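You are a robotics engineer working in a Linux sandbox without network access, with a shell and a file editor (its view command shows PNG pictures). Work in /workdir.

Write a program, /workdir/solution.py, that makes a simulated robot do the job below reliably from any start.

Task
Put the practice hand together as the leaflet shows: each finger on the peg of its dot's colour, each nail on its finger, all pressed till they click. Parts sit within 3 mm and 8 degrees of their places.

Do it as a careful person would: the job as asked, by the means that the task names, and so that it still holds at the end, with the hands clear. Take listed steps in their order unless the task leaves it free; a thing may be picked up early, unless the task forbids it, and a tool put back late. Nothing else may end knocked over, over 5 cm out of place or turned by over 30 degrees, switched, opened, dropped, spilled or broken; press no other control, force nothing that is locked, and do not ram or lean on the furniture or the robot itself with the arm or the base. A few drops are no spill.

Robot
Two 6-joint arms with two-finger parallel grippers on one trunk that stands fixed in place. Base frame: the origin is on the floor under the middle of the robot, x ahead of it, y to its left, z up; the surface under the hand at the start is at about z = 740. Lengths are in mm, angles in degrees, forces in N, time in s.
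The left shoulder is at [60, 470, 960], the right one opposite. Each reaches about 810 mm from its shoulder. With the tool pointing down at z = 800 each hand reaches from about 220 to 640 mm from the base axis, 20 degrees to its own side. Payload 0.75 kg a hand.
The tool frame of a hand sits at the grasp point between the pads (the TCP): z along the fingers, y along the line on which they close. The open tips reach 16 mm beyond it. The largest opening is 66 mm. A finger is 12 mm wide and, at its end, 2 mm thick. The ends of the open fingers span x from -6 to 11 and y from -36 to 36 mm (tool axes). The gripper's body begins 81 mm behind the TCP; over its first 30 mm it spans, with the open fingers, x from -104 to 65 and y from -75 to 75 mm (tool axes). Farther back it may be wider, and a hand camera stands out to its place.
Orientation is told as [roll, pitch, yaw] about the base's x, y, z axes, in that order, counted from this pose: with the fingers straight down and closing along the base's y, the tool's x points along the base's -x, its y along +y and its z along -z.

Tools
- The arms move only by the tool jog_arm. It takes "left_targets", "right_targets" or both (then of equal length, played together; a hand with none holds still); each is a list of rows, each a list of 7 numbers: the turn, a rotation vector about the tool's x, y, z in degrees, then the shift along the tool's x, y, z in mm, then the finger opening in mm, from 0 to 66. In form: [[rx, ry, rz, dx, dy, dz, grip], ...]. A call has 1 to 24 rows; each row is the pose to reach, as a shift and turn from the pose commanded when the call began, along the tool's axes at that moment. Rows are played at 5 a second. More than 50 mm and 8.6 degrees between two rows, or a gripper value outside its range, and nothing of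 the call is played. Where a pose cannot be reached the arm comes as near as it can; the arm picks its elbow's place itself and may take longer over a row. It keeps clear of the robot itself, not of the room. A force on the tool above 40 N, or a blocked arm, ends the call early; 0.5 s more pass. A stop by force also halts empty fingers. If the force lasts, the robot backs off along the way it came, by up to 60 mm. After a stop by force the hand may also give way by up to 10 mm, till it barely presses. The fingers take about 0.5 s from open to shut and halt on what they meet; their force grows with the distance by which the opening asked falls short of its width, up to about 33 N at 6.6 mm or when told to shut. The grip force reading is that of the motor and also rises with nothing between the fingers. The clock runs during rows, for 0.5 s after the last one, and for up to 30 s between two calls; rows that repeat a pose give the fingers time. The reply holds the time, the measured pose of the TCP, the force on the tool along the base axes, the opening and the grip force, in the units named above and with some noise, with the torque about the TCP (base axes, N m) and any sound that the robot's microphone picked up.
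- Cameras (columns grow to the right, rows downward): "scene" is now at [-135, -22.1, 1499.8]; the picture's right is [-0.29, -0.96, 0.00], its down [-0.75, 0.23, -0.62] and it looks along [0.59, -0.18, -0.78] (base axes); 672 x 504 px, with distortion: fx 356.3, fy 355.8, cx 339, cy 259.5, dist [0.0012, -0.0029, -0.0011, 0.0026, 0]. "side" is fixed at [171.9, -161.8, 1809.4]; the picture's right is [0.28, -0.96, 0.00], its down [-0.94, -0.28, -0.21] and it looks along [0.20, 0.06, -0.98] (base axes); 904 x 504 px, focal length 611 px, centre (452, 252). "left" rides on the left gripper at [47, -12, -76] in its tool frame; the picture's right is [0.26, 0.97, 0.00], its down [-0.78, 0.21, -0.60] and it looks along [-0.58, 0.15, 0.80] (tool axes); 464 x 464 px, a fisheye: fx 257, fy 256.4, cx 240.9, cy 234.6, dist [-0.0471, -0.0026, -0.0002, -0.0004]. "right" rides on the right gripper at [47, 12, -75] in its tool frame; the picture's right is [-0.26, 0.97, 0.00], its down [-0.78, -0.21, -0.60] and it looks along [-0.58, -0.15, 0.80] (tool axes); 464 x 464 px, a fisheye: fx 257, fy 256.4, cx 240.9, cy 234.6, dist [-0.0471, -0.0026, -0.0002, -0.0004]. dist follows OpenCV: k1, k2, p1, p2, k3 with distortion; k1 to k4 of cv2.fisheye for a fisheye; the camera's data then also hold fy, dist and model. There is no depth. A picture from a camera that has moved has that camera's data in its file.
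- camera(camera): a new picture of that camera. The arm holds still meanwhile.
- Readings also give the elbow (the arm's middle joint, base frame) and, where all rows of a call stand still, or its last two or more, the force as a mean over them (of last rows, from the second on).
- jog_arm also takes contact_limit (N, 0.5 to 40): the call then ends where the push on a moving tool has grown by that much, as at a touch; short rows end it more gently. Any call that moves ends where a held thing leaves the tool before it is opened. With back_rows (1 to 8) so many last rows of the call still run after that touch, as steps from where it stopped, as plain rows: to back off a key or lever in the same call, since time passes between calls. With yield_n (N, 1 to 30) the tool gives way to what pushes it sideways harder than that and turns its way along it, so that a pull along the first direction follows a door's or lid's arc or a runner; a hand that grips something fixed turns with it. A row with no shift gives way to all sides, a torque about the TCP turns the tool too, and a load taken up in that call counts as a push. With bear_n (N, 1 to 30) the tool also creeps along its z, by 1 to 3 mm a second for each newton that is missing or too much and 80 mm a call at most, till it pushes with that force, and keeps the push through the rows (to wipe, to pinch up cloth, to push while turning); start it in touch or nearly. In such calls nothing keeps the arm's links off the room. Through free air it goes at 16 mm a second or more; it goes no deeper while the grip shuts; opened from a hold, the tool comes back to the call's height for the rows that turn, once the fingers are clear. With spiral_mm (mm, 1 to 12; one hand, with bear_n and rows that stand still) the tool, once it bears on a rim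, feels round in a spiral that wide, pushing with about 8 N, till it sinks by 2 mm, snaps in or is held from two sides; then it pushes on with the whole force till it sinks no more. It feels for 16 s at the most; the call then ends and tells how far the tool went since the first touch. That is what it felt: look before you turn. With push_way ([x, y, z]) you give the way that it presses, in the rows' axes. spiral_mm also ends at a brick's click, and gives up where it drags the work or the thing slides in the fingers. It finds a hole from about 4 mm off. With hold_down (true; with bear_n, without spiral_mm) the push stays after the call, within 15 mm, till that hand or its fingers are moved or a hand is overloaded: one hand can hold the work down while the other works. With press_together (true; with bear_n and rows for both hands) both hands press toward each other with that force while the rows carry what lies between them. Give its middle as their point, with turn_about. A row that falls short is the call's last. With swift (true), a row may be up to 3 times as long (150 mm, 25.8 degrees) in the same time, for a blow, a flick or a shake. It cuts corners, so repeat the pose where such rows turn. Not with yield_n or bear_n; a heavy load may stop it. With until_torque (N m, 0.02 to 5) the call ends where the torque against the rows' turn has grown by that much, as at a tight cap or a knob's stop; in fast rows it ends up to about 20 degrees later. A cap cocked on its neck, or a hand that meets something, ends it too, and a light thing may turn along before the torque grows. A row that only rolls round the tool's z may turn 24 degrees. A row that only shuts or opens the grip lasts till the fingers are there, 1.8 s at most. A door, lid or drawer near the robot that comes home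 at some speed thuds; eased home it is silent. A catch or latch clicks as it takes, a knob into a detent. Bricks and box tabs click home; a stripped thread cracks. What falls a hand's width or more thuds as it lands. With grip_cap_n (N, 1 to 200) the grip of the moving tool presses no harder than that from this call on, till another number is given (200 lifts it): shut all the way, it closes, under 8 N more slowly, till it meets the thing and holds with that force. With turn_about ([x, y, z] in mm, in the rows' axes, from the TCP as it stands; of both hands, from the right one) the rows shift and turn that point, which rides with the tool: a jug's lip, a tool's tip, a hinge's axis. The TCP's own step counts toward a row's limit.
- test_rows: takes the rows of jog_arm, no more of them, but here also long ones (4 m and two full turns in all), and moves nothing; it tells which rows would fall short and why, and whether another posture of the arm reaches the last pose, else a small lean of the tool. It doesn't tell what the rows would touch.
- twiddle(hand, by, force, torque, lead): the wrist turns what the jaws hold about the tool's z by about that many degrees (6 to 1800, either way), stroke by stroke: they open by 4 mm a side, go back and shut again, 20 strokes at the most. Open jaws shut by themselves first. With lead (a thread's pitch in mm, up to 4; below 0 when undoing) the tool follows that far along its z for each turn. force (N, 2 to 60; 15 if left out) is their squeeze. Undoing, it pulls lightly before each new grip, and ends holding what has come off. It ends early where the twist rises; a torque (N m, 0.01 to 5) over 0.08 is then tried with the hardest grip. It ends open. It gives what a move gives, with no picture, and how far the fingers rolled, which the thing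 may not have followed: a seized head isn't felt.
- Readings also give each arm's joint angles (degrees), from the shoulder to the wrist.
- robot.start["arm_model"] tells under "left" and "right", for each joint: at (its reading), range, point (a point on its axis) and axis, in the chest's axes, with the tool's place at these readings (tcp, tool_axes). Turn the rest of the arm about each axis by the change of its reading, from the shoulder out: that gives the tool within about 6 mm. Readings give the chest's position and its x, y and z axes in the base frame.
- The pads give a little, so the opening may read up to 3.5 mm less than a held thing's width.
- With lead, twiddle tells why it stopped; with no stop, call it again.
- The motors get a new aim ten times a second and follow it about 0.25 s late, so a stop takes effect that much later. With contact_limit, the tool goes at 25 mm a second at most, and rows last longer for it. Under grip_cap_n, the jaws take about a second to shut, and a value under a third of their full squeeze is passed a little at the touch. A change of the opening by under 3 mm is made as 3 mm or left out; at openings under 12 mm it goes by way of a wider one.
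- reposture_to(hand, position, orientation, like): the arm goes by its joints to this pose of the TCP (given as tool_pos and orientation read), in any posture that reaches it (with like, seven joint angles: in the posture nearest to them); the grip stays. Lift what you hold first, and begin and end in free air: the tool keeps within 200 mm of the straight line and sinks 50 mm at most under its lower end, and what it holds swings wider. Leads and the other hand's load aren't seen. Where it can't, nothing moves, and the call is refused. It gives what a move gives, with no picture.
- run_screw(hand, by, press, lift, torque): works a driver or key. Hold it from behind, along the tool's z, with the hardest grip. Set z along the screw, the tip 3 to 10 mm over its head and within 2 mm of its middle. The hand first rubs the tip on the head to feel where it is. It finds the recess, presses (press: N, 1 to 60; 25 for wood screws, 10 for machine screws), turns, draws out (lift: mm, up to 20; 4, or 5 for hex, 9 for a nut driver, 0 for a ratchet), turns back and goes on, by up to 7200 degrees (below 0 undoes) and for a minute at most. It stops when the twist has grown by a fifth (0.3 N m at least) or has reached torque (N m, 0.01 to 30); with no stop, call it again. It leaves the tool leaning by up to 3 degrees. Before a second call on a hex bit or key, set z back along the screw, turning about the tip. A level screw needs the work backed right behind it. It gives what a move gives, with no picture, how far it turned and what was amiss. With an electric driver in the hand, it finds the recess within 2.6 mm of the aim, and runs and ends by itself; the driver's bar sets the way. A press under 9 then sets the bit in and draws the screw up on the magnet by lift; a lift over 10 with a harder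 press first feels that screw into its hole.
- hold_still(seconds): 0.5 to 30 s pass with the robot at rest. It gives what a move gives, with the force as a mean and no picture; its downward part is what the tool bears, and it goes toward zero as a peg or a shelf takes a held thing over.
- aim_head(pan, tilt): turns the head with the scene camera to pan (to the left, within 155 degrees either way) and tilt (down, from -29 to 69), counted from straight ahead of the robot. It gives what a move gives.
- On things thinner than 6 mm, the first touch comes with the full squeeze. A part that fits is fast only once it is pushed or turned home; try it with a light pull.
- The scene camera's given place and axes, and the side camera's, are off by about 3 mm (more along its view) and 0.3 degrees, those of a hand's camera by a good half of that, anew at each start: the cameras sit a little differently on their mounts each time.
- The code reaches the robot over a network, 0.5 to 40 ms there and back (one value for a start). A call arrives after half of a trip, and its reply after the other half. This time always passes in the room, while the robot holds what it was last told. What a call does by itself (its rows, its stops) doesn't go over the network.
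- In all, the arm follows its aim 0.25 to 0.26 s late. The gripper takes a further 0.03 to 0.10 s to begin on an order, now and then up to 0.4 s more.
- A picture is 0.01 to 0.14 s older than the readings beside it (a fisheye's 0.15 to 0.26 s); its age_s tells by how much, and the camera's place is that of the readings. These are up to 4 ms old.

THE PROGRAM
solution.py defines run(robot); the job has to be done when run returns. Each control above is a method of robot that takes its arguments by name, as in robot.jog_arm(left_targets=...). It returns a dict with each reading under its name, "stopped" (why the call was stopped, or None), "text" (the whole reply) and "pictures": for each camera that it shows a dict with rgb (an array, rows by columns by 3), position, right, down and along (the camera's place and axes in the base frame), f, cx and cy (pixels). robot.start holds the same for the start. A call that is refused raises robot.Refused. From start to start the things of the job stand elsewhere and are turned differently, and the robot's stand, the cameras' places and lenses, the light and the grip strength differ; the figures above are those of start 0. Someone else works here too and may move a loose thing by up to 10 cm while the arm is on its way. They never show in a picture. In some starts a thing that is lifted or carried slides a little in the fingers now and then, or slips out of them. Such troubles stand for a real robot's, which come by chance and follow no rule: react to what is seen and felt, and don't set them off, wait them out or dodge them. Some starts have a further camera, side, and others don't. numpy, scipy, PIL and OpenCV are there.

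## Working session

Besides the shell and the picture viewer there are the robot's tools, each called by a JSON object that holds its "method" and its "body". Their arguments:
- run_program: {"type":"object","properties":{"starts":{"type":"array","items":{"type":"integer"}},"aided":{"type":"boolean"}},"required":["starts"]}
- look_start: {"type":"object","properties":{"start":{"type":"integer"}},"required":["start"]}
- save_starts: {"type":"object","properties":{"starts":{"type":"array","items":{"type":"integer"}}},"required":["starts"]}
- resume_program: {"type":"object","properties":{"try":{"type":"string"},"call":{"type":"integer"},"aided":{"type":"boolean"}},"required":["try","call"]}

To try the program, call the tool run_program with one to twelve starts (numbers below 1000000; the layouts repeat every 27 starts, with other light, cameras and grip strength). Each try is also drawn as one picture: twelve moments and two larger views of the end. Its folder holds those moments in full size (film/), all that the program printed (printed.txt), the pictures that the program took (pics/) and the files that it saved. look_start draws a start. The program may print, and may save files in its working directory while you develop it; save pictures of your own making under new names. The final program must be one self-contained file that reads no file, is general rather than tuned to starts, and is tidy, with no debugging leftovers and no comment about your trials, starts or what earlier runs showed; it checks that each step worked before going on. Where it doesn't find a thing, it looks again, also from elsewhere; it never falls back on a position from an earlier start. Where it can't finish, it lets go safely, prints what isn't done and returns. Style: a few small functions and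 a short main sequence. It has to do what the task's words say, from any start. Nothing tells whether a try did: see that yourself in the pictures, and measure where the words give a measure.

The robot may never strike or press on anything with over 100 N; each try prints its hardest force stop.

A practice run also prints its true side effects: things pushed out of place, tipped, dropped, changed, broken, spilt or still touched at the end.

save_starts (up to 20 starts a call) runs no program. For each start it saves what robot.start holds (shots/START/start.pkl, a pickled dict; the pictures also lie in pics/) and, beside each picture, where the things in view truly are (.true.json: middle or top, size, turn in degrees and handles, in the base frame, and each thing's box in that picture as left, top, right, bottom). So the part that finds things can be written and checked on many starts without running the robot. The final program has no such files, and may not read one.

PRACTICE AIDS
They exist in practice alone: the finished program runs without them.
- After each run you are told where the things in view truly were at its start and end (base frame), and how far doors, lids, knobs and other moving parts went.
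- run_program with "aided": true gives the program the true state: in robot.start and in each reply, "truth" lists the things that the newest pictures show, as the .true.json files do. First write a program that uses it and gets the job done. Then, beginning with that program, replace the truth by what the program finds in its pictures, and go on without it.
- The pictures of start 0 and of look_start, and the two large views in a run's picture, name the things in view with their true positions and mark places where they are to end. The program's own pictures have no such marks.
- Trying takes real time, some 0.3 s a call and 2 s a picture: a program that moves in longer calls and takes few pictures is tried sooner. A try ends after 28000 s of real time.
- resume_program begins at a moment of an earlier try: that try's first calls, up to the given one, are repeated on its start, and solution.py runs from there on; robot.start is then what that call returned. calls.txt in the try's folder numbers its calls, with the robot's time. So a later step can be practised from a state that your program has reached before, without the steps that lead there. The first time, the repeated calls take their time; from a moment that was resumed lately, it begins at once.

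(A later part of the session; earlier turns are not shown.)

```bash
cd /workdir && cat a_geo.py b_see.py
```

```text
"""Put the practice hand together: five fingers on their pegs, then five nails.

The head's camera finds things roughly; their exact poses come from fitting
their outlines to the hand cameras' pictures. The right hand fits every part.
A part that is out of its reach, or does not lie face up, is first laid down
anew. A part counts as done when it is seen in its seat and has been heard to
click. Poses are 4 x 4 matrices, lengths mm, angles degrees, forces N.
"""
import collections
import contextlib
import functools
import itertools

import cv2
import numpy as np
from numpy.linalg import inv, norm
from scipy.optimize import least_squares
from scipy.spatial.transform import Rotation

TABLE = 740.0
PLATE = 14.0  # the top of the base's plate, over the table
PAD_X, TIP_Z = 3.3, 16.3  # the middle of the jaws' tips, in the tool frame
STRETCH = 585  # the farthest that a wrist works from its shoulder
UP = np.array([0, 0, 1.0])
DOWN = np.diag([-1.0, 1.0, -1.0, 1.0])  # the tool, pointing straight down


class Trouble(Exception):
    """A step did not work."""


class Slip(Trouble):
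    """A held part was lost over a point of the table."""

    def __init__(self, where):
        super().__init__("it slipped out of the jaws")
        self.where = where


# ---------------------------------------------------------------- geometry

def twist(x=0, y=0, z=0, rx=0, ry=0, rz=0):
    """The pose with this shift and this rotation vector."""
    pose = np.eye(4)
    pose[:3, :3] = cv2.Rodrigues(np.radians([rx, ry, rz]))[0]
    pose[:3, 3] = x, y, z
    return pose


def untwist(pose):
    return np.r_[pose[:3, 3], Rotation.from_matrix(pose[:3, :3]).as_rotvec(degrees=True)]


def place(pose, points):
    """Points carried by a pose, or by each of a stack of poses."""
    origin = pose[:3, 3] if pose.ndim == 2 else pose[:, None, :3, 3]
    return np.asarray(points, float) @ pose[..., :3, :3].swapaxes(-1, -2) + origin


def frame(axes, origin):
    pose = np.eye(4)
    u, _, v = np.linalg.svd(np.array(axes, float).T)
    pose[:3, :3], pose[:3, 3] = u @ v, origin
    return pose


def level(pose):
    return twist(*pose[:3, 3], rz=heading(pose))


def unit(v):
    return v / np.maximum(norm(v, axis=-1, keepdims=True), 1e-12)


def heading(pose):
    return np.degrees(np.arctan2(pose[1, 0], pose[0, 0]))


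def tilt(pose):
    return np.degrees(np.arccos(np.clip(pose[2, 2], -1, 1)))


def bank(pose):
    """How far a thing is rolled about its length."""
    return np.degrees(np.arctan2(pose[2, 1], pose[2, 2]))


def wrap(angle):
    return (angle + 180) % 360 - 180


def first(row):
    return row[0]


# ------------------------------------------------------------------ shapes

GREY, SKIN = np.ones(3) / 3, np.array([1, 0, -1.0])

# each of red, green and blue over their mean
COLOURS = {"white": (1.03, 1, .97), "yellow": (1.55, 1.22, .22), "green": (.62, 1.53, .85), "blue": (.5, .85, 1.65),
           "orange": (1.85, .82, .33), "pink": (1.36, .72, .91), "red": (1.93, .47, .59), "teal": (.33, 1.3, 1.36),
           "purple": (1, .6, 1.4), "skin": (1.3, .95, .74), "shade": (1.51, .92, .57)}
# length, half widths (root, nail bed, tip), seat on the plate (x, y, turn), peg colour, dot colour, its contrast
FINGERS = {
    "thumb": (63.0, (10.37, 9.46, 9.08), (31.0, 54.85, -58.4), GREY, "white", (-.7, 0, 1)),
    "index": (76.8, (9.07, 8.16, 7.67), (-16.33, 24.3, -20.2), (.5, .5, -1), "yellow", (0, .7, -1)),
    "middle": (88.7, (9.11, 8.22, 7.69), (-21.18, 1.7, -3.8), (-.7, 1, -.3), "green", (-1, .6, 0)),
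    "ring": (81.9, (8.84, 8.0, 7.47), (-19.42, -21.4, 11.9), (-1, 0, 1), "blue", (-1, 0, .7)),
    "little": (66.8, (7.94, 7.25, 6.57), (-11.57, -43.05, 28.1), (1, -.4, -.6), "orange", (.7, -.6, -.6)),
}
# its finger, half width, contrast
NAILS = {
    "white": ("middle", 8.0, (-1, .8, 2)),
    "pink": ("index", 8.0, (.4, -1.4, 1)),
    "red": ("thumb", 9.27, (1, -.7, -.5)),
    "teal": ("little", 6.76, (-1, .5, .5)),
    "purple": ("ring", 7.56, (.2, -1.3, 1.1)),
}
ROOT_TO_PEG, TIP_TO_SLOT, BED, TAB = 14.45, 12.1, 11.57, 6.3
DOT, NAIL_TOP = (-10.6, 0, 17.0), (-6, 0, 4)


class Piece:
    """A convex body, or a flat mark that faces one way.

    Its edge is sought where `colour` falls off; it hides pieces of no higher layer.
    """

    def __init__(self, corners, colour=None, layer=1.0, face=(0, 0, 0)):
        self.corners = np.vstack(corners).astype(float)
        self.colour = None if colour is None else np.array(colour, np.float32)
        self.layer, self.face = layer, np.array(face)

    def moved(self, pose, lift=0):
        return Piece([place(pose, self.corners)], self.colour, self.layer + lift, pose[:3, :3] @ self.face)

    def shows_to(self, eye):
        return not self.face.any() or unit(eye - self.corners[0]) @ self.face > .25


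def at_height(outline, z):
    return np.c_[outline, np.full(len(outline), z)]


def across(x, section):
    """An outline in y and z, set at a given x."""
    return np.c_[np.zeros(len(section)) + x, section]


def oblong(a, b, z, radius=0):
    """A level rectangle with half sides a and b and rounded corners."""
    t = np.linspace(0, np.pi / 2, 6 if radius else 1)
    corner = np.c_[a - radius + radius * np.cos(t), b - radius + radius * np.sin(t)]
    return at_height(np.vstack([corner * s for s in itertools.product((1, -1), repeat=2)]), z)


def oval(a, b, power=2):
    """An outline with half axes a and b; the higher the power, the squarer."""
    t = np.arange(32) * np.pi / 16
    circle = np.c_[np.cos(t), np.sin(t)]
    return np.sign(circle) * np.abs(circle) ** (2 / power) * (a, b)


def seat_on_base(name):
    if name in NAILS:
        return seat_on_base(NAILS[name][0]) @ seat_on_finger(name)
    x, y, turn = FINGERS[name][2]
    return twist(x, y, .9, rz=turn)


def seat_on_finger(name):
    return twist(TIP_TO_SLOT - FINGERS[NAILS[name][0]][0] - .45, 0, BED + .2)


def base_shape():
    """Origin: the middle of the plate's top; x towards the wrist."""
    palm = []
    # the palm's cross-sections: middle, half axes, and how they skew and bow along x
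    for x, y, z, a, b, skew, bow in [
            (-19.2, -6.5, 7.8, 39.1, 5.1, 1.1, 9.8), (-9.8, -8.7, 8.0, 42.1, 13.5, 2.5, 2.6),
            (-7.8, -8.9, 8.1, 42.4, 17.2, 2.6, 3.6), (16.0, -8.2, 8.9, 44.7, 19.7, -1.0, -2.1),
            (40.4, -8.1, 10.1, 43.8, 21.1, 0.0, -4.9), (67.1, -6.7, 12.0, 39.5, 21.2, -1.5, -2.5),
            (91.1, -4.1, 14.1, 28.1, 20.4, 1.0, -0.3)]:
        u, v = oval(1, b, 3.36).T
        palm.append(np.c_[x - skew * u + bow * u * u, y + a * u, np.maximum(z + v, 0)])
    wrist = oval(29.0, 19.2, 2.62) + (-4.2, 17.5)
    stump = [place(twist(x, y, z, rz=turn), across(0, oval(a, b, 3.53))) for x, y, z, a, b, turn in
             [(32.9, 53.5, 8.8, 10.5, 8.3, -58), (52.7, 19.3, 13.8, 21.9, 11.2, -46.3)]]
    pegs = [Piece([oblong(10.43, 2.42, -.9), oblong(10.43, 2.42, 7)], FINGERS[name][3])
            .moved(seat_on_base(name) @ twist(-ROOT_TO_PEG)) for name in FINGERS]
    return moved([Piece([oblong(125, 125, 0, 17.8), oblong(125, 125, -12, 17.8)], -GREY, 0),
                  Piece(palm, SKIN), Piece(stump, SKIN), Piece([across(75, wrist), across(116, wrist)], SKIN),
                  Piece([across(116, wrist * 1.04), across(124, wrist * 1.04)])], np.diag([.991] * 3 + [1])) + pegs


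def finger_shape(name):
    """Origin: under the root; the tip lies towards -x."""
    length, (root, bed, tip), *_, dot = FINGERS[name]
    t = np.linspace(-np.pi / 2, np.pi / 2, 13)

    def ring(x, a, height, inset=0):
        return across(x, oval(a - inset, height / 2 - inset, 3.36) + (0, height / 2))

    def plan(k, z):
        end = np.c_[-length + tip * (.954 - (k - .046) * np.cos(t)), tip * k * np.sin(t)]
        return at_height(np.vstack([end, [(22 - length, bed * k), (22 - length, -bed * k)]]), z)

    return [Piece([ring(0, root, 17.68, 1.2), ring(-1.5, root, 17.68), ring(19.5 - length, bed, 15.1)], SKIN),
            Piece([plan(.6, 0), plan(.9, 1.5), plan(1, 5), plan(1, BED - 1.44), plan(.915, BED)], SKIN),
            Piece([at_height(oval(4.07, 4.07), 0) + DOT], dot, 1.5, UP),
            Piece([oblong(3.62, 1.73, BED) + (TIP_TO_SLOT - length, 0, 0)], -GREY, 1.5, UP),
            Piece([oblong(11, 3.05, 0) - (15.3, 0, 0)], -GREY, 1.5, -UP)]


def nail_shape(name):
    """Origin: on the underside at the tab; x towards the finger's root."""
    _, half, colour = NAILS[name]
    shell = []
    # cross-sections: place, share of the full width, height
    for x, w, h in [(-19.2, .145, 2.19), (-18.4, .352, 3.35), (-16.1, .627, 4.19), (-11.6, .889, 4.17),
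                    (-5.7, .997, 4.07), (.35, 1, 3.95), (5.35, .888, 3.48), (7.3, .676, 3.23), (8.1, .455, 1.96)]:
        shell += [across(x, oval(w * half, h - 1.54, 1.86)[:17] + (0, 1.54)), [(x, w * half, 0), (x, -w * half, 0)]]
    return [Piece(shell, colour)]


def jaw_shape(width, colour=None):
    """Both jaws, in the tool frame."""
    jaw = np.array([(-1.8, 0, 16.3), (8.4, .1, 16.3), (0, 2, 16.3), (8, 2.6, 16.3), (16.7, 10.3, -19),
                    (17.8, 23.8, -32.8), (-26.9, 7.1, -52.6), (1.4, 50.6, -60.7), (29.2, 23.1, -48.9),
                    (16.3, 44.6, -49.3), (-12.4, 8.4, -76.9), (1.6, 30.7, -77.1), (16.1, 38.4, -64.5),
                    (15.9, 10.4, -33.1)]) + (0, width / 2, 0)
    return [Piece([part * (1, side, 1)], colour, 9) for side in (1, -1) for part in (jaw[:8], jaw[6:])]


@functools.lru_cache(99)
def gripper_points(opening):
    """Points all over the outside of the gripper and the wrist, in the tool frame."""
    jaws = [piece.corners for piece in jaw_shape(opening)[::2]]
    edges = [np.vstack(jaw[:4, None] + share * (jaw[4:] - jaw[:4, None]))
             for jaw in jaws for share in (.08, .17, .3, .6)]
    corners = np.array([(-104, 0), (-104, 45), (-40, 75), (40, 75), (65, 45), (65, 0)])
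    body = np.vstack([*np.linspace(corners[:-1], corners[1:], 5, endpoint=False), corners[-1:]])
    half = np.vstack([at_height(body, -81), at_height(corners, -150), np.linspace((60, 3, -63), (60, 24, -63), 4)])
    return np.vstack([*jaws, *edges, half, half * (1, -1, 1), at_height(oval(50, 50)[::4], -220)])


def moved(shape, pose, lift=0):
    return [piece.moved(pose, lift) for piece in shape]


def corners_of(shape):
    return np.vstack([piece.corners for piece in shape])


def loose_shape(name):
    """A part off its seat; a nail then shows its tab."""
    if name in FINGERS:
        return SHAPES[name]
    tab = [oblong(3.5, 1.6, 0), oblong(3.5, 1.6, -TAB)]
    shell = moved(SHAPES[name], np.diag([1.013] * 3 + [1]))
    return shell + [Piece(tab, GREY), Piece(tab, -shell[0].colour, 1.5, -UP)]


def lying(name, roll=0, pitch=0):
    """A part's pose over the middle of the spot that it lies on."""
    pose, corners = twist(ry=pitch) @ twist(rx=roll), corners_of(SHAPES[name])
    middle = place(pose, (corners.min(0) + corners.max(0)) / 2)
    return twist(*-middle[:2], -place(pose, corners_of(loose_shape(name)))[:, 2].min()) @ pose


def rests(name):
    """The ways that a part can come to lie; it can be fitted from the first."""
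    if name in FINGERS:
        return [lying(name, roll) for roll in (0, 45, -45, 90, -90)] + [lying(name, 180, -4)]
    lean = np.degrees(np.arctan2(TAB, NAILS[name][1] - 1.6))
    return [lying(name, *way) for way in ((0, -22), (lean, -6), (-lean, -6), (90, 0), (-90, 0), (180, 0), (0, -58))]


def holder_shape(rack):
    """The strip with its posts and the nails that are on them. Origin: on the middle post."""
    shape = [Piece([oblong(23.7, 104.6, -18.8)], GREY, 0), Piece([oblong(3, 110, -19) - (24, 0, 0)], None, 0)]
    for name, post in zip(rack, POSTS):
        top = nail_shape(name) if name else [Piece([oblong(3.6, 1.7, 0)], -GREY)]
        shape += moved([Piece([oblong(6, 4, -19), oblong(6, 4, 0)], None, .5)] + top, post)
    return shape


BASE = base_shape()
SHAPES = {**{name: finger_shape(name) for name in FINGERS}, **{name: nail_shape(name) for name in NAILS}}
SEATS = {name: seat_on_base(name) for name in SHAPES}
POSTS = [twist(y=y) for y in range(-80, 81, 40)]


# ------------------------------------------------------------------ seeing

def rim(points):
    """The points of a convex body that make up its outline, in order."""
    rays = unit(points)
    axis = unit(rays.mean(0))
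    for _ in range(20):
        widest = rays[(rays @ axis).argmin()]
        if widest @ axis > .1:
            break
        axis = unit(axis + .2 * widest)
    side = unit(np.cross(axis, (.3, .5, .1)))
    flat = points @ np.array([side, np.cross(axis, side)]).T / np.maximum(points @ axis, 1e-3)[:, None]
    return points[cv2.convexHull(flat.astype(np.float32), returnPoints=False)[:, 0]]


def cone(outline):
    """Inward normals of the planes through the camera and an outline's sides."""
    normals = unit(np.cross(outline, np.roll(outline, -1, 0)))
    return normals * np.sign((normals @ outline.mean(0)).sum())


class View:
    """A picture, the pose of its camera, and what is known to stand in its way."""

    def __init__(self, picture):
        self.pose = frame([picture[k] for k in ("right", "down", "along")], picture["position"])
        self.focal = np.array([picture["f"], picture.get("fy", picture["f"])])
        self.centre = np.array([picture["cx"], picture["cy"]])
        self.dist = np.array(picture.get("dist", np.zeros(5)), float)
        self.fisheye = picture.get("model") == "fisheye"
        self.hiding = []
        image = picture["rgb"].astype(np.float32)
        image *= 135 / max(30, np.percentile(image[::4, ::4].mean(2), 88))
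        some = image[::4, ::4].reshape(-1, 3)
        light = some.mean(1)
        grey = some[(light > 45) & (light < 220) & (np.ptp(some, axis=1) < .25 * light)]
        self.image = image / np.median(grey / grey.mean(1, keepdims=True), 0) if len(grey) > 50 else image

    def project(self, points):
        """Pixels of points given in the camera's frame."""
        k = self.dist
        if self.fisheye:
            r = norm(points[..., :2], axis=-1, keepdims=True) + 1e-12
            t = np.arctan2(r, points[..., 2:])
            flat = points[..., :2] / r * t * np.polyval([*k[3::-1], 1], t * t)
        else:
            flat = points[..., :2] / points[..., 2:]
            r = (flat * flat).sum(-1, keepdims=True)
            flat = flat * (np.polyval([k[4], k[1], k[0], 1], r) + 2 * flat @ k[[3, 2], None]) + r * k[[3, 2]]
        return flat * self.focal + self.centre

    def pixels(self, points):
        return self.project(place(inv(self.pose), points))

    def look_up(self, pixels, image=None):
        image = self.image if image is None else image
        return cv2.remap(image, pixels.astype(np.float32), None, cv2.INTER_LINEAR)

    def colours(self, point):
        """How far the colour at a point is from each of those that are known."""
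        rgb = np.median(self.look_up(self.pixels(point + at_height(oval(1.5, 1.5), 0))[None])[0], 0) + 1
        return {name: norm(rgb / rgb.mean() - colour) for name, colour in COLOURS.items()}

    def covers(self, shape, points, margin=0):
        """Which of these points lie within a shape's outline."""
        camera, covered = inv(self.pose), np.zeros(len(points), bool)
        for piece in moved(shape, camera):
            covered |= (place(camera, points) @ cone(rim(piece.corners)).T).min(1) > -margin
        return covered

    def shows(self, colour, point):
        """Whether a point is in plain view and has this colour."""
        distances = self.colours(point)
        return not self.covers(self.hiding, [point])[0] and min(distances, key=distances.get) == colour

    def in_sight(self, points, pixels):
        size = self.image.shape[1::-1]
        ahead = unit(points)[..., 2] > (.5 if self.fisheye else .1)
        return ahead & (pixels > 4).all(-1) & (pixels < np.subtract(size, 5)).all(-1)

    def outline(self, shape, pose, gap=3.0):
        """Unhidden points on a shape's outline: own coordinates, pixels, outward normals, colours."""
        camera, eye = inv(self.pose), place(inv(pose), self.pose[:3, 3])
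        shape = [piece for piece in shape if piece.shows_to(eye)]
        pieces = moved(shape, camera @ pose) + moved(self.hiding, camera)
        rims = [rim(piece.corners) for piece in pieces]
        cones = [cone(corners) for corners in rims]
        found = [(np.zeros((0, 3)), np.zeros((0, 2)), np.zeros((0, 2)), np.zeros((0, 3)))]
        for k, piece in enumerate(shape):
            if piece.colour is None:
                continue
            a, b = rims[k], np.roll(rims[k], -1, 0)
            arcs = np.arccos(np.clip((unit(a) * unit(b)).sum(1), -1, 1))
            ends = np.cumsum(arcs)
            count = max(8, int(ends[-1] * self.focal[0] / gap))
            along = (np.arange(count) + .5) * ends[-1] / count
            side = np.searchsorted(ends, along)
            left = ends[side] - along
            near_a = np.sin(left) / norm(a[side], axis=1)
            near_b = np.sin(arcs[side] - left) / norm(b[side], axis=1)
            points = a[side] + (near_b / (near_a + near_b))[:, None] * (b - a)[side]
            rays, inward = unit(points), cones[k][side]
            pixels = self.project(points)
            normals = unit(self.project(rays + 1e-3 * np.cross(inward, rays)) - pixels)[:, ::-1] * (1, -1)
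            normals *= np.sign(((self.project(rays - 1e-3 * inward) - pixels) * normals).sum(1))[:, None]
            seen = self.in_sight(points, pixels)
            for m, other in enumerate(pieces):
                if m != k and other.layer >= piece.layer:
                    seen &= (rays @ cones[m].T).min(1) < -(4 if other.layer > 8 else 2) / self.focal[0]
            found.append((place(inv(camera @ pose), points[seen]), pixels[seen], normals[seen],
                          np.tile(piece.colour, (seen.sum(), 1))))
        return [np.vstack(column) for column in zip(*found)]

    def edges(self, pixels, normals, colours, reach):
        """How far out along each normal the nearest clear edge lies, and whether there is one."""
        steps = np.arange(-reach - 1, reach + 1.01, .5)
        line = pixels[:, None] + steps[:, None] * normals[:, None]
        sideways = normals[:, None, ::-1] * (-1, 1)
        value = (sum(self.look_up(line + k * sideways) for k in (-1, 0, 1)) * colours[:, None]).sum(2) / 3
        fall, steps = (value[:, :-4] + value[:, 1:-3] - value[:, 3:-1] - value[:, 4:]) / 3, steps[2:-2]
        rows = np.arange(len(fall))
        best = np.clip((fall * np.exp(-.5 * (steps / reach) ** 2)).argmax(1), 1, len(steps) - 2)
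        for _ in range(2):
            best = np.clip(best + fall[rows[:, None], best[:, None] + (-1, 0, 1)].argmax(1) - 1, 1, len(steps) - 2)
        before, peak, after = (fall[rows, best + k] for k in (-1, 0, 1))
        finer = np.clip(.5 * (before - after) / np.minimum(before - 2 * peak + after, -1e-6), -1, 1)
        return steps[best] + .5 * finer, (peak >= np.maximum(before, after)) & (peak > 5)

    def gauge(self, shape, pose, reach):
        """Seek edges along a shape's outline: the number of its points, and how far a pose misses their edges."""
        points, pixels, normals, colours = self.outline(shape, pose)
        if len(points) < 12:
            return 0, None
        camera, (offsets, clear) = inv(self.pose), self.edges(pixels, normals, colours, reach)

        def misses(trial):
            return (((self.project(place(camera @ trial, points)) - pixels) * normals).sum(1) - offsets)[clear]

        return len(points), misses

    def fit(self, shape, guess, doubt, reaches=(6, 4, 3, 2, 2), also=()):
        """The pose that lays a shape's outline on the picture, and the share of the outline that agrees.

        `doubt` tells how far the guess may be off along and about each axis, `reaches` how many pixels
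        from the outline edges are sought in each round, `also` which other views have to agree.
        """
        pose, firmness = guess, np.diag(1 / np.square(doubt))
        nudges = [twist(*row) for row in np.eye(6) * .01]
        for reach in reaches:
            counts, gauges = zip(*(view.gauge(shape, pose, reach) for view in (self, *also)))
            if not all(counts):
                return guess, 0.0

            def misses(trial):
                return np.concatenate([gauge(trial) for gauge in gauges])

            for round_ in range(4):
                miss = misses(pose)
                slope = np.array([misses(pose @ nudge) - miss for nudge in nudges]) / .01
                weighted = slope / (1 + (miss / max(.4, reach / (3 + 2 * round_))) ** 2)
                pull = weighted @ miss + firmness @ untwist(inv(guess) @ pose)
                pose = pose @ twist(*-np.linalg.solve(weighted @ slope.T + firmness, pull))
        return pose, (np.abs(misses(pose)) < 1).sum() / sum(counts)

    def agreement(self, shape, pose):
        """For each point of a shape's outline, how closely it lies on an edge."""
        _, pixels, normals, colours = self.outline(shape, pose, 1.5)
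        if len(pixels) < 24:
            return np.zeros(1)
        offsets, clear = self.edges(pixels, normals, colours, 2)
        return np.exp(-(offsets / .45) ** 2) * clear

    def search(self, shape, guess, span, turns=(0,), step=1.5):
        """The best of a grid of level poses round a guess."""
        grid = np.arange(-span, span + .1, step)
        shifts = at_height(np.array(list(itertools.product(grid, grid))), 0)
        soft = cv2.GaussianBlur(self.image, (0, 0), 1.5)
        middle = corners_of(shape).mean(0)
        best = (-np.inf, guess)
        for turn in turns:
            pose = guess @ twist(*middle, rz=turn) @ twist(*-middle)
            points, _, normals, colours = self.outline(shape, pose, 7)
            if len(points):
                pixels = self.pixels(place(pose, points + shifts[:, None]))
                fall = self.look_up(pixels - 2.5 * normals, soft) - self.look_up(pixels + 2.5 * normals, soft)
                score = np.clip((fall * colours).sum(2), -10, 25).sum(1) / (len(points) + 10)
                if score.max() > best[0]:
                    best = score.max(), pose @ twist(*shifts[score.argmax()])
        return best[1]
```

```bash
cd /workdir && cat c_arm.py d_find.py e_bench.py
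```

```text
# ------------------------------------------------------------------ moving

class Link:
    """The robot's controls. It counts the parts heard to click in, less those heard to come loose."""

    def __init__(self, robot):
        self.robot, self.start, self.clicks = robot, robot.start, 0

    def call(self, control, **arguments):
        """Use a control and listen; its reply."""
        try:
            reply = getattr(self.robot, control)(**arguments)
        except self.robot.Refused as refusal:
            raise Trouble("refused: %s" % refusal)
        sounds = " ".join(line for line in reply["text"].splitlines() if line.startswith("heard"))
        self.clicks += sounds.count("snap") - sounds.count("pop")
        return reply

    def picture(self, camera):
        return View(self.call("camera", camera=camera)["pictures"][camera])


class Arm:
    """One arm: its kinematics, the errors of its joint readings and the slack of its joints."""

    JOINTS = [0, 1, 3, 4, 5, 6]  # the readings of the joints that move
    STIFFNESS = np.array([260, 260, 315, 85, 85, 85]) * 1000 * np.radians(1) ** 2  # N mm for a degree squared
    MOST_TRIM = np.array([1, 1.3, 1.3, 3, 2, 3])

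    def __init__(self, link, name):
        self.link, self.name = link, name
        start, model = link.start, link.start["arm_model"][name]
        chest = frame(start["chest axes"], start["chest position"])
        self.zero = np.array(model["at"])[self.JOINTS]
        self.limits = np.array(model["range"])[self.JOINTS].T
        self.points = place(chest, model["point"])[self.JOINTS]
        self.axes = unit(np.array(model["axis"])[self.JOINTS] @ chest[:3, :3].T)
        self.home = chest @ frame(model["tool_axes"], model["tcp"])
        self.shoulder = self.points[1]
        self.read(start)
        self.aim, self.grip = self.q, 66.0
        self.mount = inv(self.forward(self.q)) @ View(start["pictures"][name]).pose
        self.offset, self.trim, self.slack = np.zeros(6), np.zeros(6), np.array([.13, .1, .03, .13, .2, .13])
        self.hold = None  # the pose of a held part in the tool frame
        self.calibrated = False
        self.relax()

    def forward(self, q, slopes=False):
        """The tool's pose at these joint angles; with slopes, also how it changes with each."""
        pose, points, axes = np.eye(4), [], []
        for point, axis, angle in zip(self.points, self.axes, q - self.zero):
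            points.append(place(pose, point))
            axes.append(pose[:3, :3] @ axis)
            turn = twist(*point, *axis * angle)
            turn[:3, 3] = place(turn, -point)
            pose = pose @ turn
        pose = pose @ self.home
        if slopes:
            return pose, np.c_[np.radians(np.cross(axes, pose[:3, 3] - points)), axes].T
        return pose

    def solve(self, goal, q=None):
        """Joint angles for a pose; without a first guess, those of the elbow-up posture."""
        if q is None:
            wrist = place(goal, (0, 0, -200)) - self.shoulder
            bearing = np.degrees(np.arctan2(wrist[1], wrist[0])) * self.axes[0, 2]
            q = np.array([bearing, 20, 80, 0, 80, wrap(bearing - heading(goal @ DOWN) * self.axes[0, 2])])
        scale = np.array([1, 1, 1, 3.5, 3.5, 3.5])
        for _ in range(40):
            pose, slope = self.forward(q, True)
            error = np.r_[goal[:3, 3] - pose[:3, 3], untwist(goal @ inv(pose))[3:]] * scale
            if norm(error) < 1e-3:
                break
            slope = slope * scale[:, None]
            step = np.linalg.solve(slope.T @ slope + 1e-3 * np.eye(6), slope.T @ error)
            q = q + step * min(1, 20 / np.abs(step).max())
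        return q

    def read(self, reply):
        self.reply = reply
        pose = twist(*reply[self.name + "_tool_pos"])
        pose[:3, :3] = Rotation.from_euler("xyz", reply[self.name + "_orientation"], degrees=True).as_matrix()
        self.q = self.solve(pose @ DOWN, np.array(reply[self.name + "_joint angles"])[self.JOINTS])
        self.width = reply[self.name + "_gripper_width"]
        self.force = np.array(reply[self.name + "_force"])

    @property
    def pose(self):
        """Where the tool truly is."""
        return self.forward(self.q + self.offset)

    def play(self, aims, rest=1):
        """Send the motors through these joint angles, the tool going straight from one to the next."""
        path, last = [], self.aim
        for aim in aims:
            a, b = self.forward(last)[:3, 3], self.forward(aim)[:3, 3]
            turn = max(norm(self.forward(q, True)[1][3:] @ (aim - last)) for q in np.linspace(last, aim, 3))
            count = int(max(norm(b - a) / 46, turn / 8)) + 1
            for share in np.arange(1, count + 1) / count:
                path.append(self.forward(last + (aim - last) * share))
                path[-1][:3, 3] = a + (b - a) * share
            last = aim
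        path += path[-1:] * rest
        for k in range(0, len(path), 24):
            poses, origin = path[k:k + 24], inv(self.forward(self.aim))
            if not self.jog([np.roll(untwist(origin @ pose), 3) for pose in poses]):
                return False
            self.aim = self.solve(poses[-1], self.q)
        return True

    def jog(self, rows, **options):
        """Play rows; whether they ran to their end."""
        targets = [[*map(float, row), float(self.grip)] for row in rows]
        self.read(self.link.call("jog_arm", **{self.name + "_targets": targets}, **options))
        stopped = self.reply["stopped"]
        if stopped or options:
            self.aim = self.q
            self.relax()
        if self.hold is not None and self.width < 3:
            self.hold = None
            raise Slip(self.pose[:2, 3])
        return not stopped

    def stretch(self, pose):
        """The distance from the shoulder to the wrist."""
        return norm(pose[..., :3, 3] - 200 * pose[..., :3, 2] - self.shoulder, axis=-1)

    def reaches(self, pose, spare=0):
        """Whether a pose lies comfortably inside the arm's range, with so much to spare."""
        if not 200 + spare < self.stretch(pose) < STRETCH:
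            return False
        q = self.solve(pose)
        leeway = np.minimum(q - self.limits[0], self.limits[1] - q) - spare
        return (norm(untwist(inv(pose) @ self.forward(q))) < .1 and q[4] > 20 and abs(q[3]) < 70
                and (leeway > (5, 3, 5, 10, 10, 15)).all())

    def drawn_in(self, pose):
        """A pose, brought nearer to the shoulder if it is out of reach."""
        out = place(pose, (0, 0, -200)) - self.shoulder
        excess = max(0, norm(out[:2]) - np.sqrt(STRETCH ** 2 - out[2] ** 2))
        return twist(*-unit(out[:2]) * excess) @ pose

    def joints_for(self, goal):
        """The joint readings at which the tool truly has this pose."""
        near = norm(untwist(inv(self.pose) @ goal)[3:]) < 20 and norm(self.pose[:3, 3] - goal[:3, 3]) < 100
        q = self.solve(goal, self.q + self.offset if near else None)
        if norm(untwist(inv(goal) @ self.forward(q))) > .1 or q[2] < 8:
            raise Trouble("a pose is out of reach")
        return q - self.offset

    def bearing(self, q, force):
        """The turn of each motor's aim that adds an upward force at the tool."""
        return self.forward(q, True)[1][2] * force / self.STIFFNESS

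    def lead(self, q, way=0):
        """How far the motors have to aim beyond the joints to bear the arm, and to move each joint a given way."""
        sag = self.bearing(q, 10.6) * (1, 1, 1, .3, .3, .3)
        return sag + self.trim + way * (self.slack + .62 * np.abs(sag))

    def move(self, goal, pace=99.0, last=1.0, via=(), touching=False):
        """Go straight to a pose, taking up the joints' slack first; pace and last step in degrees a row."""
        stations = [self.q] + [self.joints_for(pose) for pose in via]
        start, q = stations[-1], self.joints_for(goal)
        way = np.clip((q - start) / .1, -1, 1)
        aims = [station + self.lead(station) for station in stations[1:] for _ in range(2)]
        taut = start + self.lead(start, way)
        aims += list(np.linspace(aims[-1] if via else self.aim, taut, 4 if pace < 2 else 2)[1:])
        total = left = np.abs(q - start).max() + 1e-6
        while left > 0:
            left = max(0, left - min(pace, max(last, .45 * left)))
            station = q - (q - start) * left / total
            aims.append(station + self.lead(station, way))
        if not self.play(aims):
            raise Trouble("the %s arm met something" % self.name)
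        if last < 1 and not touching:
            self.learn(np.clip(q - self.q, -1.5, 1.5) * (np.abs(q - start) > .1), way)

    def learn(self, short, way):
        """Adjust the motors' lead to how far the joints fell short; the more briskly, the farther that is."""
        fine = short.clip(-.5, .5)
        self.trim = np.clip(self.trim + .2 * fine + .6 * (short - fine), -self.MOST_TRIM, self.MOST_TRIM)
        self.slack = np.clip(self.slack + .15 * way * fine, -.2, .5)

    def has_strayed(self, goal):
        """Whether the motors' aim is farther from where it should be than the trim can make good."""
        short = self.joints_for(goal) - self.q
        return (np.maximum(np.abs(short + self.trim), np.abs(self.trim) + .3) > self.MOST_TRIM).any()

    def creep(self, goal, within=.5):
        """Move slowly, again and again, till the jaws' tips are in place or blocked; how far off they stay."""
        miss = np.inf
        for allowance in (1, 1, 1, 1, 1.5, 2, 2, 2.5, 2.5, 3, 3, 3, None):
            before, miss = miss, (place(self.pose, (0, 0, TIP_Z)) - place(goal, (0, 0, TIP_Z))) * (1, 1, .6)
            done = not allowance or norm(miss) < within * allowance and norm(untwist(inv(goal) @ self.pose)[3:]) < 1
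            if done or norm(miss) > 4 and norm(miss - before) < .5:
                return norm(miss)
            self.move(goal, .6, .12)

    def press(self, forces, due=np.inf):
        """Push straight down, harder and harder, till the count of clicks that is due is reached."""
        start = self.aim
        for force in forces:
            steady = self.play([start + self.bearing(self.q, less - force) for less in (3, 0)], 2)
            if self.link.clicks >= due or not steady:
                break
        self.play([self.q + self.lead(self.q)])

    def feel(self):
        """Bear down lightly and feel round for a hole."""
        self.jog(np.zeros((3, 6)), bear_n=7, spiral_mm=3)

    def relax(self):
        """Aim the motors at where the arm is."""
        aim = self.q + self.lead(self.q)
        pose = self.forward(aim) @ DOWN
        turn = Rotation.from_matrix(pose[:3, :3]).as_euler("xyz", degrees=True)
        self.read(self.link.call("reposture_to", hand=self.name, position=pose[:3, 3].tolist(),
                                 orientation=turn.tolist(), like=list(self.reply[self.name + "_joint angles"])))
        self.aim = aim

    def rise(self, height):
        self.move(twist(z=height) @ self.pose, .6, .2, touching=True)

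    def open(self, width):
        self.grip = width
        if not self.jog(np.zeros((4, 6))):
            raise Trouble("the jaws met something")

    def look(self):
        """A picture from this hand's camera."""
        view = self.link.picture(self.name)
        view.pose = self.pose @ self.mount
        view.hiding = moved(jaw_shape(self.width), self.pose)
        return view

    def find_jaws(self):
        """Correct the camera's place on the hand by where its picture shows the jaws."""
        view = self.look()
        view.hiding = []
        tool, share = view.fit(jaw_shape(self.width, -GREY), self.pose, (2, 2, 2, .1, .1, .1), (14, 10, 6, 3, 2))
        if share > .5:
            self.mount = inv(tool) @ view.pose


# ----------------------------------------------------------------- finding

STEP = 2.0
GRID = np.stack(np.meshgrid(np.arange(120, 860, STEP), np.arange(-900, 480, STEP), indexing="ij"), -1)


def cells(points):
    """The rows and columns of the grid that some points lie over."""
    index = np.rint((points[..., :2] - GRID[0, 0]) / STEP).astype(int).clip(0, np.subtract(GRID.shape[:2], 1))
    return index[..., 0], index[..., 1]


def relief(shape):
    """The height of a shape's top, all over the table."""
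    heights = np.full(GRID.shape[:2], TABLE, np.float32)
    for z, k in sorted((z, k) for k, piece in enumerate(shape) for z in np.unique(piece.corners[:, 2].round())):
        upper = shape[k].corners[shape[k].corners[:, 2] > z - 2.5]
        hull = cv2.convexHull(np.column_stack(cells(upper)[::-1]).astype(np.int32))
        cv2.fillConvexPoly(heights, hull, max(z, TABLE))
    return heights


def grown(heights, margin):
    return cv2.dilate(heights, cv2.getStructuringElement(cv2.MORPH_ELLIPSE, (2 * round(margin / STEP) + 1,) * 2))


def clearance(heights, points, spare=0):
    """How far some points stay above a relief; there is no room at the platform that the robot stands on."""
    at_platform = (points[..., 0] < 190 + spare) & (np.abs(points[..., 2] - 807) < 45)
    return np.where(at_platform, -99, points[..., 2] - heights[cells(points)]).min(-1)


def seen_at(name):
    """The height at which a loose part is sought."""
    return 9 if name in FINGERS else 4


def flatten(view, heights):
    """A picture laid out on the grid."""
    points = place(inv(view.pose), np.dstack([GRID, heights]))
    pixels = view.project(points)
    return view.look_up(pixels) * view.in_sight(points, pixels)[..., None]


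def coloured_like(name, flat):
    """Where a flat picture has a part's colour."""
    (red, green, blue), light = flat.transpose(2, 0, 1), flat.mean(2)
    if name in FINGERS:
        return (red - blue > .22 * light + 6) & (green > blue)
    distances = {other: norm(flat / (light[..., None] + 1) - colour, axis=2) for other, colour in COLOURS.items()}
    nearest = distances[name] <= np.min(list(distances.values()), 0)
    if name == "white":
        return nearest & (light > 1.15 * cv2.medianBlur(light.clip(0, 255).astype(np.uint8), 25).clip(90))
    return nearest & (light > 20)


def oblongs(mask, length, width, share):
    """The places where a mask fills a share of an oblong of this size, the clearest first."""
    square = at_height(np.array(list(itertools.product(np.arange(-30, 31) * STEP, repeat=2))), 0)
    scores = []
    for turn in range(0, 180, 6):
        out = (np.abs(place(twist(rz=-turn), square)[:, :2]) - (length / 2, width / 2)).max(1).reshape(61, 61)
        inner, ring = out < 0, (out > 2) & (out < 8)
        scores.append(cv2.filter2D(mask.astype(np.float32), -1, inner / inner.sum() - ring / ring.sum()))
    best, found = np.max(scores, 0), []
    for i, j in sorted(np.argwhere((best == grown(best, 10)) & (best > share)), key=lambda cell: -best[tuple(cell)]):
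        spot = twist(*GRID[i, j], rz=6 * np.argmax([score[i, j] for score in scores]))
        if not any((np.abs((inv(other) @ spot)[:2, 3]) < (length * .6, width * .7)).all() for other in found):
            found.append(spot)
    return found


def rectangle(light, depth, width):
    """Where a map best steps up into a rectangle on all four sides: the steps' geometric mean, and the pose."""
    best = (-np.inf, None)
    a, b = round(depth / STEP / 2), round(width / STEP / 2)
    for turn in range(-60, 61, 3):
        warp = cv2.getRotationMatrix2D(np.array(light.shape[::-1]) / 2, -turn, 1) + [[0, 0, 0], [0, 0, 150]]
        turned = cv2.warpAffine(light, warp, (light.shape[1], light.shape[0] + 300), borderMode=cv2.BORDER_REPLICATE)
        bands = (cv2.blur(turned, (2 * b - 5, 3)), a, 0), (cv2.blur(turned, (3, 2 * a - 5)), b, 1)
        steps = [np.roll(band, side * (half - 3), axis) - np.roll(band, side * (half + 3), axis)
                 for band, half, axis in bands for side in (1, -1)]
        _, step, _, cell = cv2.minMaxLoc(np.clip(steps, 0, None).prod(0) ** .25)
        if step > best[0]:
            cell = cv2.invertAffineTransform(warp) @ (*cell, 1)
            best = step, twist(*GRID[0, 0] + cell[::-1] * STEP, TABLE, rz=turn)
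    return best


def leaflet_foot(light):
    """The middle of the standing leaflet's front edge; x points behind it."""
    mask = cv2.morphologyEx(((light > 1.3) & (GRID[..., 0] > 450)).astype(np.uint8), cv2.MORPH_CLOSE, np.ones((3, 3)))
    borders = cv2.findContours(mask, cv2.RETR_EXTERNAL, cv2.CHAIN_APPROX_NONE)[0]
    for border in sorted(borders, key=cv2.contourArea, reverse=True):
        patch = GRID[border[:, 0, 1], border[:, 0, 0]]
        left, right = (patch[(patch @ (-1.5, side)).argmax()] for side in (1, -1))
        if 350 < norm(left - right) < 480:
            return twist(*(left + right) / 2, TABLE, rz=np.degrees(np.arctan2(*(left - right) * (-1, 1))))
    return None


# --------------------------------------------------------------- the bench

CRUISE = TABLE + 85


class Bench:
    """The two arms, and what is known of the things on the table."""

    def __init__(self, robot):
        self.link = Link(robot)
        self.right, self.left = Arm(self.link, "right"), Arm(self.link, "left")
        self.base = self.holder = self.leaflet = None  # their poses
        self.overview = None  # the newest picture of the whole table
        self.rack = None  # the order of the nails on the holder
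        self.loose = []  # spots where fingers lie
        self.last_seen = {}  # where each part was when it was last seen, laid down or lost
        self.mounted = {}  # the pose on the base of each part that is fitted
        self.attempt, self.random = 0, np.random.default_rng(0)
        self.right.find_jaws()
        self.left.find_jaws()

    def chance(self):
        """A little noise for choices, so that one that has failed is not made again and again."""
        return self.random.uniform(0, .4 * self.attempt)

    def survey(self):
        """Find everything roughly with the head's camera, the arms out of its way."""
        self.park(self.left)
        self.park(self.right)
        for pan, tilt in ((-15, 52), (-30, 46), (0, 58), (-22, 54)):
            self.link.call("aim_head", pan=pan, tilt=tilt)
            view = self.link.picture("scene")
            flat = flatten(view, relief([]) + 9)
            skin = grown(coloured_like("ring", flat).astype(np.uint8), 4) > 0
            flat /= np.median(flat[60:240, 200:550].mean(2))
            self.leaflet = leaflet_foot(flat.mean(2))
            flat[(self.depth_behind_leaflet(GRID) > 0) | (GRID[..., 0] < 180)] = 1
            plate = rectangle(-np.clip(flat.mean(2), .4, .9), 250, 250)[1]
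            base, share = view.fit(self.hand(), plate @ twist(z=PLATE), (6, 6, .1, .1, .1, 3), (3, 2, 2))
            flat[skin | (grown(relief(moved(BASE, base)), 4) > TABLE)] = 1
            contrast, strip = rectangle(np.clip(2 * flat.max(2) - flat.min(2), .6, 1.6), 52, 210)
            if share > .6 and contrast > .19:
                self.base, self.holder, self.overview = level(base), strip @ twist(z=29), view
                self.loose = self.spots_like("ring", view)
                return
        raise Trouble("the hand's base or the nail holder is not to be seen")

    def depth_behind_leaflet(self, points):
        """How far some points lie behind the leaflet's foot; below zero in front of it."""
        if self.leaflet is None:
            return np.full(points.shape[:-1], -np.inf)
        local = (points[..., :2] - self.leaflet[:2, 3]) @ self.leaflet[:2, :2]
        return np.where(np.abs(local[..., 1]) < 300 + local[..., 0].clip(0), local[..., 0], -np.inf)

    def hand(self):
        """The shape of the base with the parts that are on it by now."""
        return BASE + [piece for name, pose in self.mounted.items()
                       for piece in moved(SHAPES[name], pose, 1 + (name in NAILS))]

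    def seat(self, name):
        """Where a part belongs; a nail's place follows its finger, which has some play on its peg."""
        if name in FINGERS:
            return self.base @ SEATS[name]
        finger = NAILS[name][0]
        return self.base @ self.mounted.get(finger, SEATS[finger]) @ seat_on_finger(name)

    def nail_holder(self, rack):
        return holder_shape([None if name in self.mounted or name in self.last_seen else name for name in rack])

    def standing(self):
        """The shapes of the hand and of the nail holder, where they stand."""
        return moved(self.hand(), level(self.base)) + moved(self.nail_holder(self.rack or NAILS), self.holder)

    def room(self, but=(np.inf, np.inf)):
        """The relief of all that is on the table, but for the finger that lies at a given point."""
        fingers = [Piece([place(spot, oblong(47, 12, 19, 8))]) for spot in self.loose if norm(spot[:2, 3] - but) > 22]
        leaflet = TABLE + np.clip(2.75 * (self.depth_behind_leaflet(GRID) + 15), 0, 290)
        return np.maximum(relief(self.standing() + fingers), leaflet)

    def spots_like(self, name, view):
        """Where a picture shows something of a part's colour and size, the clearest first."""
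        floor = cv2.medianBlur(relief(self.standing()), 5)
        heights = floor + seen_at(name)
        mask = coloured_like(name, flatten(view, heights)) & (self.depth_behind_leaflet(GRID) < 0)
        if name in FINGERS:
            mask[mask] = ~view.covers(self.standing()[1:], np.dstack([GRID, heights])[mask], 6)
        spots = oblongs(mask, *np.ptp(corners_of(SHAPES[name]), axis=0)[:2], .25 if name in FINGERS else .12)
        return [twist(z=floor[cells(spot[:2, 3])]) @ spot for spot in spots]

    def aloft(self, arm, pose):
        """A pose near this one where the hand has room to turn, whatever it holds."""
        pose = twist(z=max(0, CRUISE + 90 * (1 + pose[2, 2]) - pose[2, 3])) @ pose
        if pose[2, 3] < 900:
            pose[0, 3] = max(pose[0, 3], 262)
        depth = self.depth_behind_leaflet(pose[:3, 3])
        if depth > -80:
            pose[:3, 3] -= self.leaflet[:3, 0] * (depth + 80)
        return arm.drawn_in(pose)

    def travel(self, arm, goal):
        """Go to a pose over the top of everything."""
        ends = [(pose, self.aloft(arm, pose)) for pose in (arm.pose, goal)]
        arm.move(goal, last=2, via=[above for pose, above in ends if norm(above - pose) > 3])
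        if arm.has_strayed(goal):
            arm.trim = np.zeros(6)
            arm.relax()
            arm.move(goal)

    def park(self, arm):
        spot = twist(230, arm.shoulder[1] * 1.55, 1040) @ DOWN
        if norm(arm.pose[:3, 3] - spot[:3, 3]) > 40:
            self.travel(arm, spot)

    def use(self, arm):
        """Get an arm ready for work, the other one out of its way."""
        self.park(self.left if arm is self.right else self.right)
        if not arm.calibrated:
            self.calibrate(arm)
        return arm

    def lookout(self, arm, target, height=120, swing=0, back=80):
        """A pose in reach from which the hand camera sees a point on the table."""
        spot = target[:2] - twist(rz=swing)[:2, :2] @ unit(target[:2] - arm.shoulder[:2]) * back
        spot = self.aloft(arm, twist(*spot, TABLE + height) @ DOWN)[:3, 3]
        return twist(*spot, rz=np.degrees(np.arctan2(*(target[:2] - spot[:2])[::-1]))) @ DOWN

    def look_at(self, spot, *stance):
        """A close picture of a spot, by the hand that can get there."""
        arm = self.use(self.right if norm(spot - self.right.shoulder[:2]) < 680 else self.left)
        arm.grip = 66
        self.travel(arm, self.lookout(arm, spot, *stance))
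        return arm.look()

    def calibrate(self, arm):
        """Find the errors of an arm's joint readings by looking at the base from several sides."""
        seen, prior = [], np.r_[np.zeros(6), self.base[:2, 3], heading(self.base)]

        def base_of(x):
            return twist(*x[6:8], TABLE + PLATE, rz=x[8])

        def misfit(x):
            misses = [untwist(inv(base_of(x)) @ arm.forward(q + x[:6]) @ arm.mount @ base) for q, base in seen]
            return np.r_[(x - prior) / (1, 1, 1, 4, 4, 4, 4, 4, 1), np.ravel(misses / np.repeat([.5, .15], 3))]

        x = prior
        for height, swing, lean in ((130, -25, twist()), (90, 15, twist(rz=15)), (90, -80, twist(rz=-15)),
                                    (90, -25, twist(ry=12))):
            self.travel(arm, arm.drawn_in(self.lookout(arm, self.base[:3, 3], height, swing, 65) @ lean))
            view = arm.look()
            guess = view.search(self.hand(), base_of(x), 12 if seen else 39, (-8, -4, 0, 4, 8), 3)
            found, share = view.fit(self.hand(), guess, (10, 10, 10, 4, 4, 6), (14, 10, 8, 5, 3, 2, 2))
            if share < .65:
                raise Trouble("the base is not where it was")
            seen.append((arm.q, inv(view.pose) @ found))
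            best = least_squares(misfit, x, loss="soft_l1")
            x = best.x
            arm.offset = x[:6]
        if np.abs(best.fun[9:]).max() > 8:
            raise Trouble("the views of the base do not agree")
        arm.calibrated, self.base = True, base_of(x)
```

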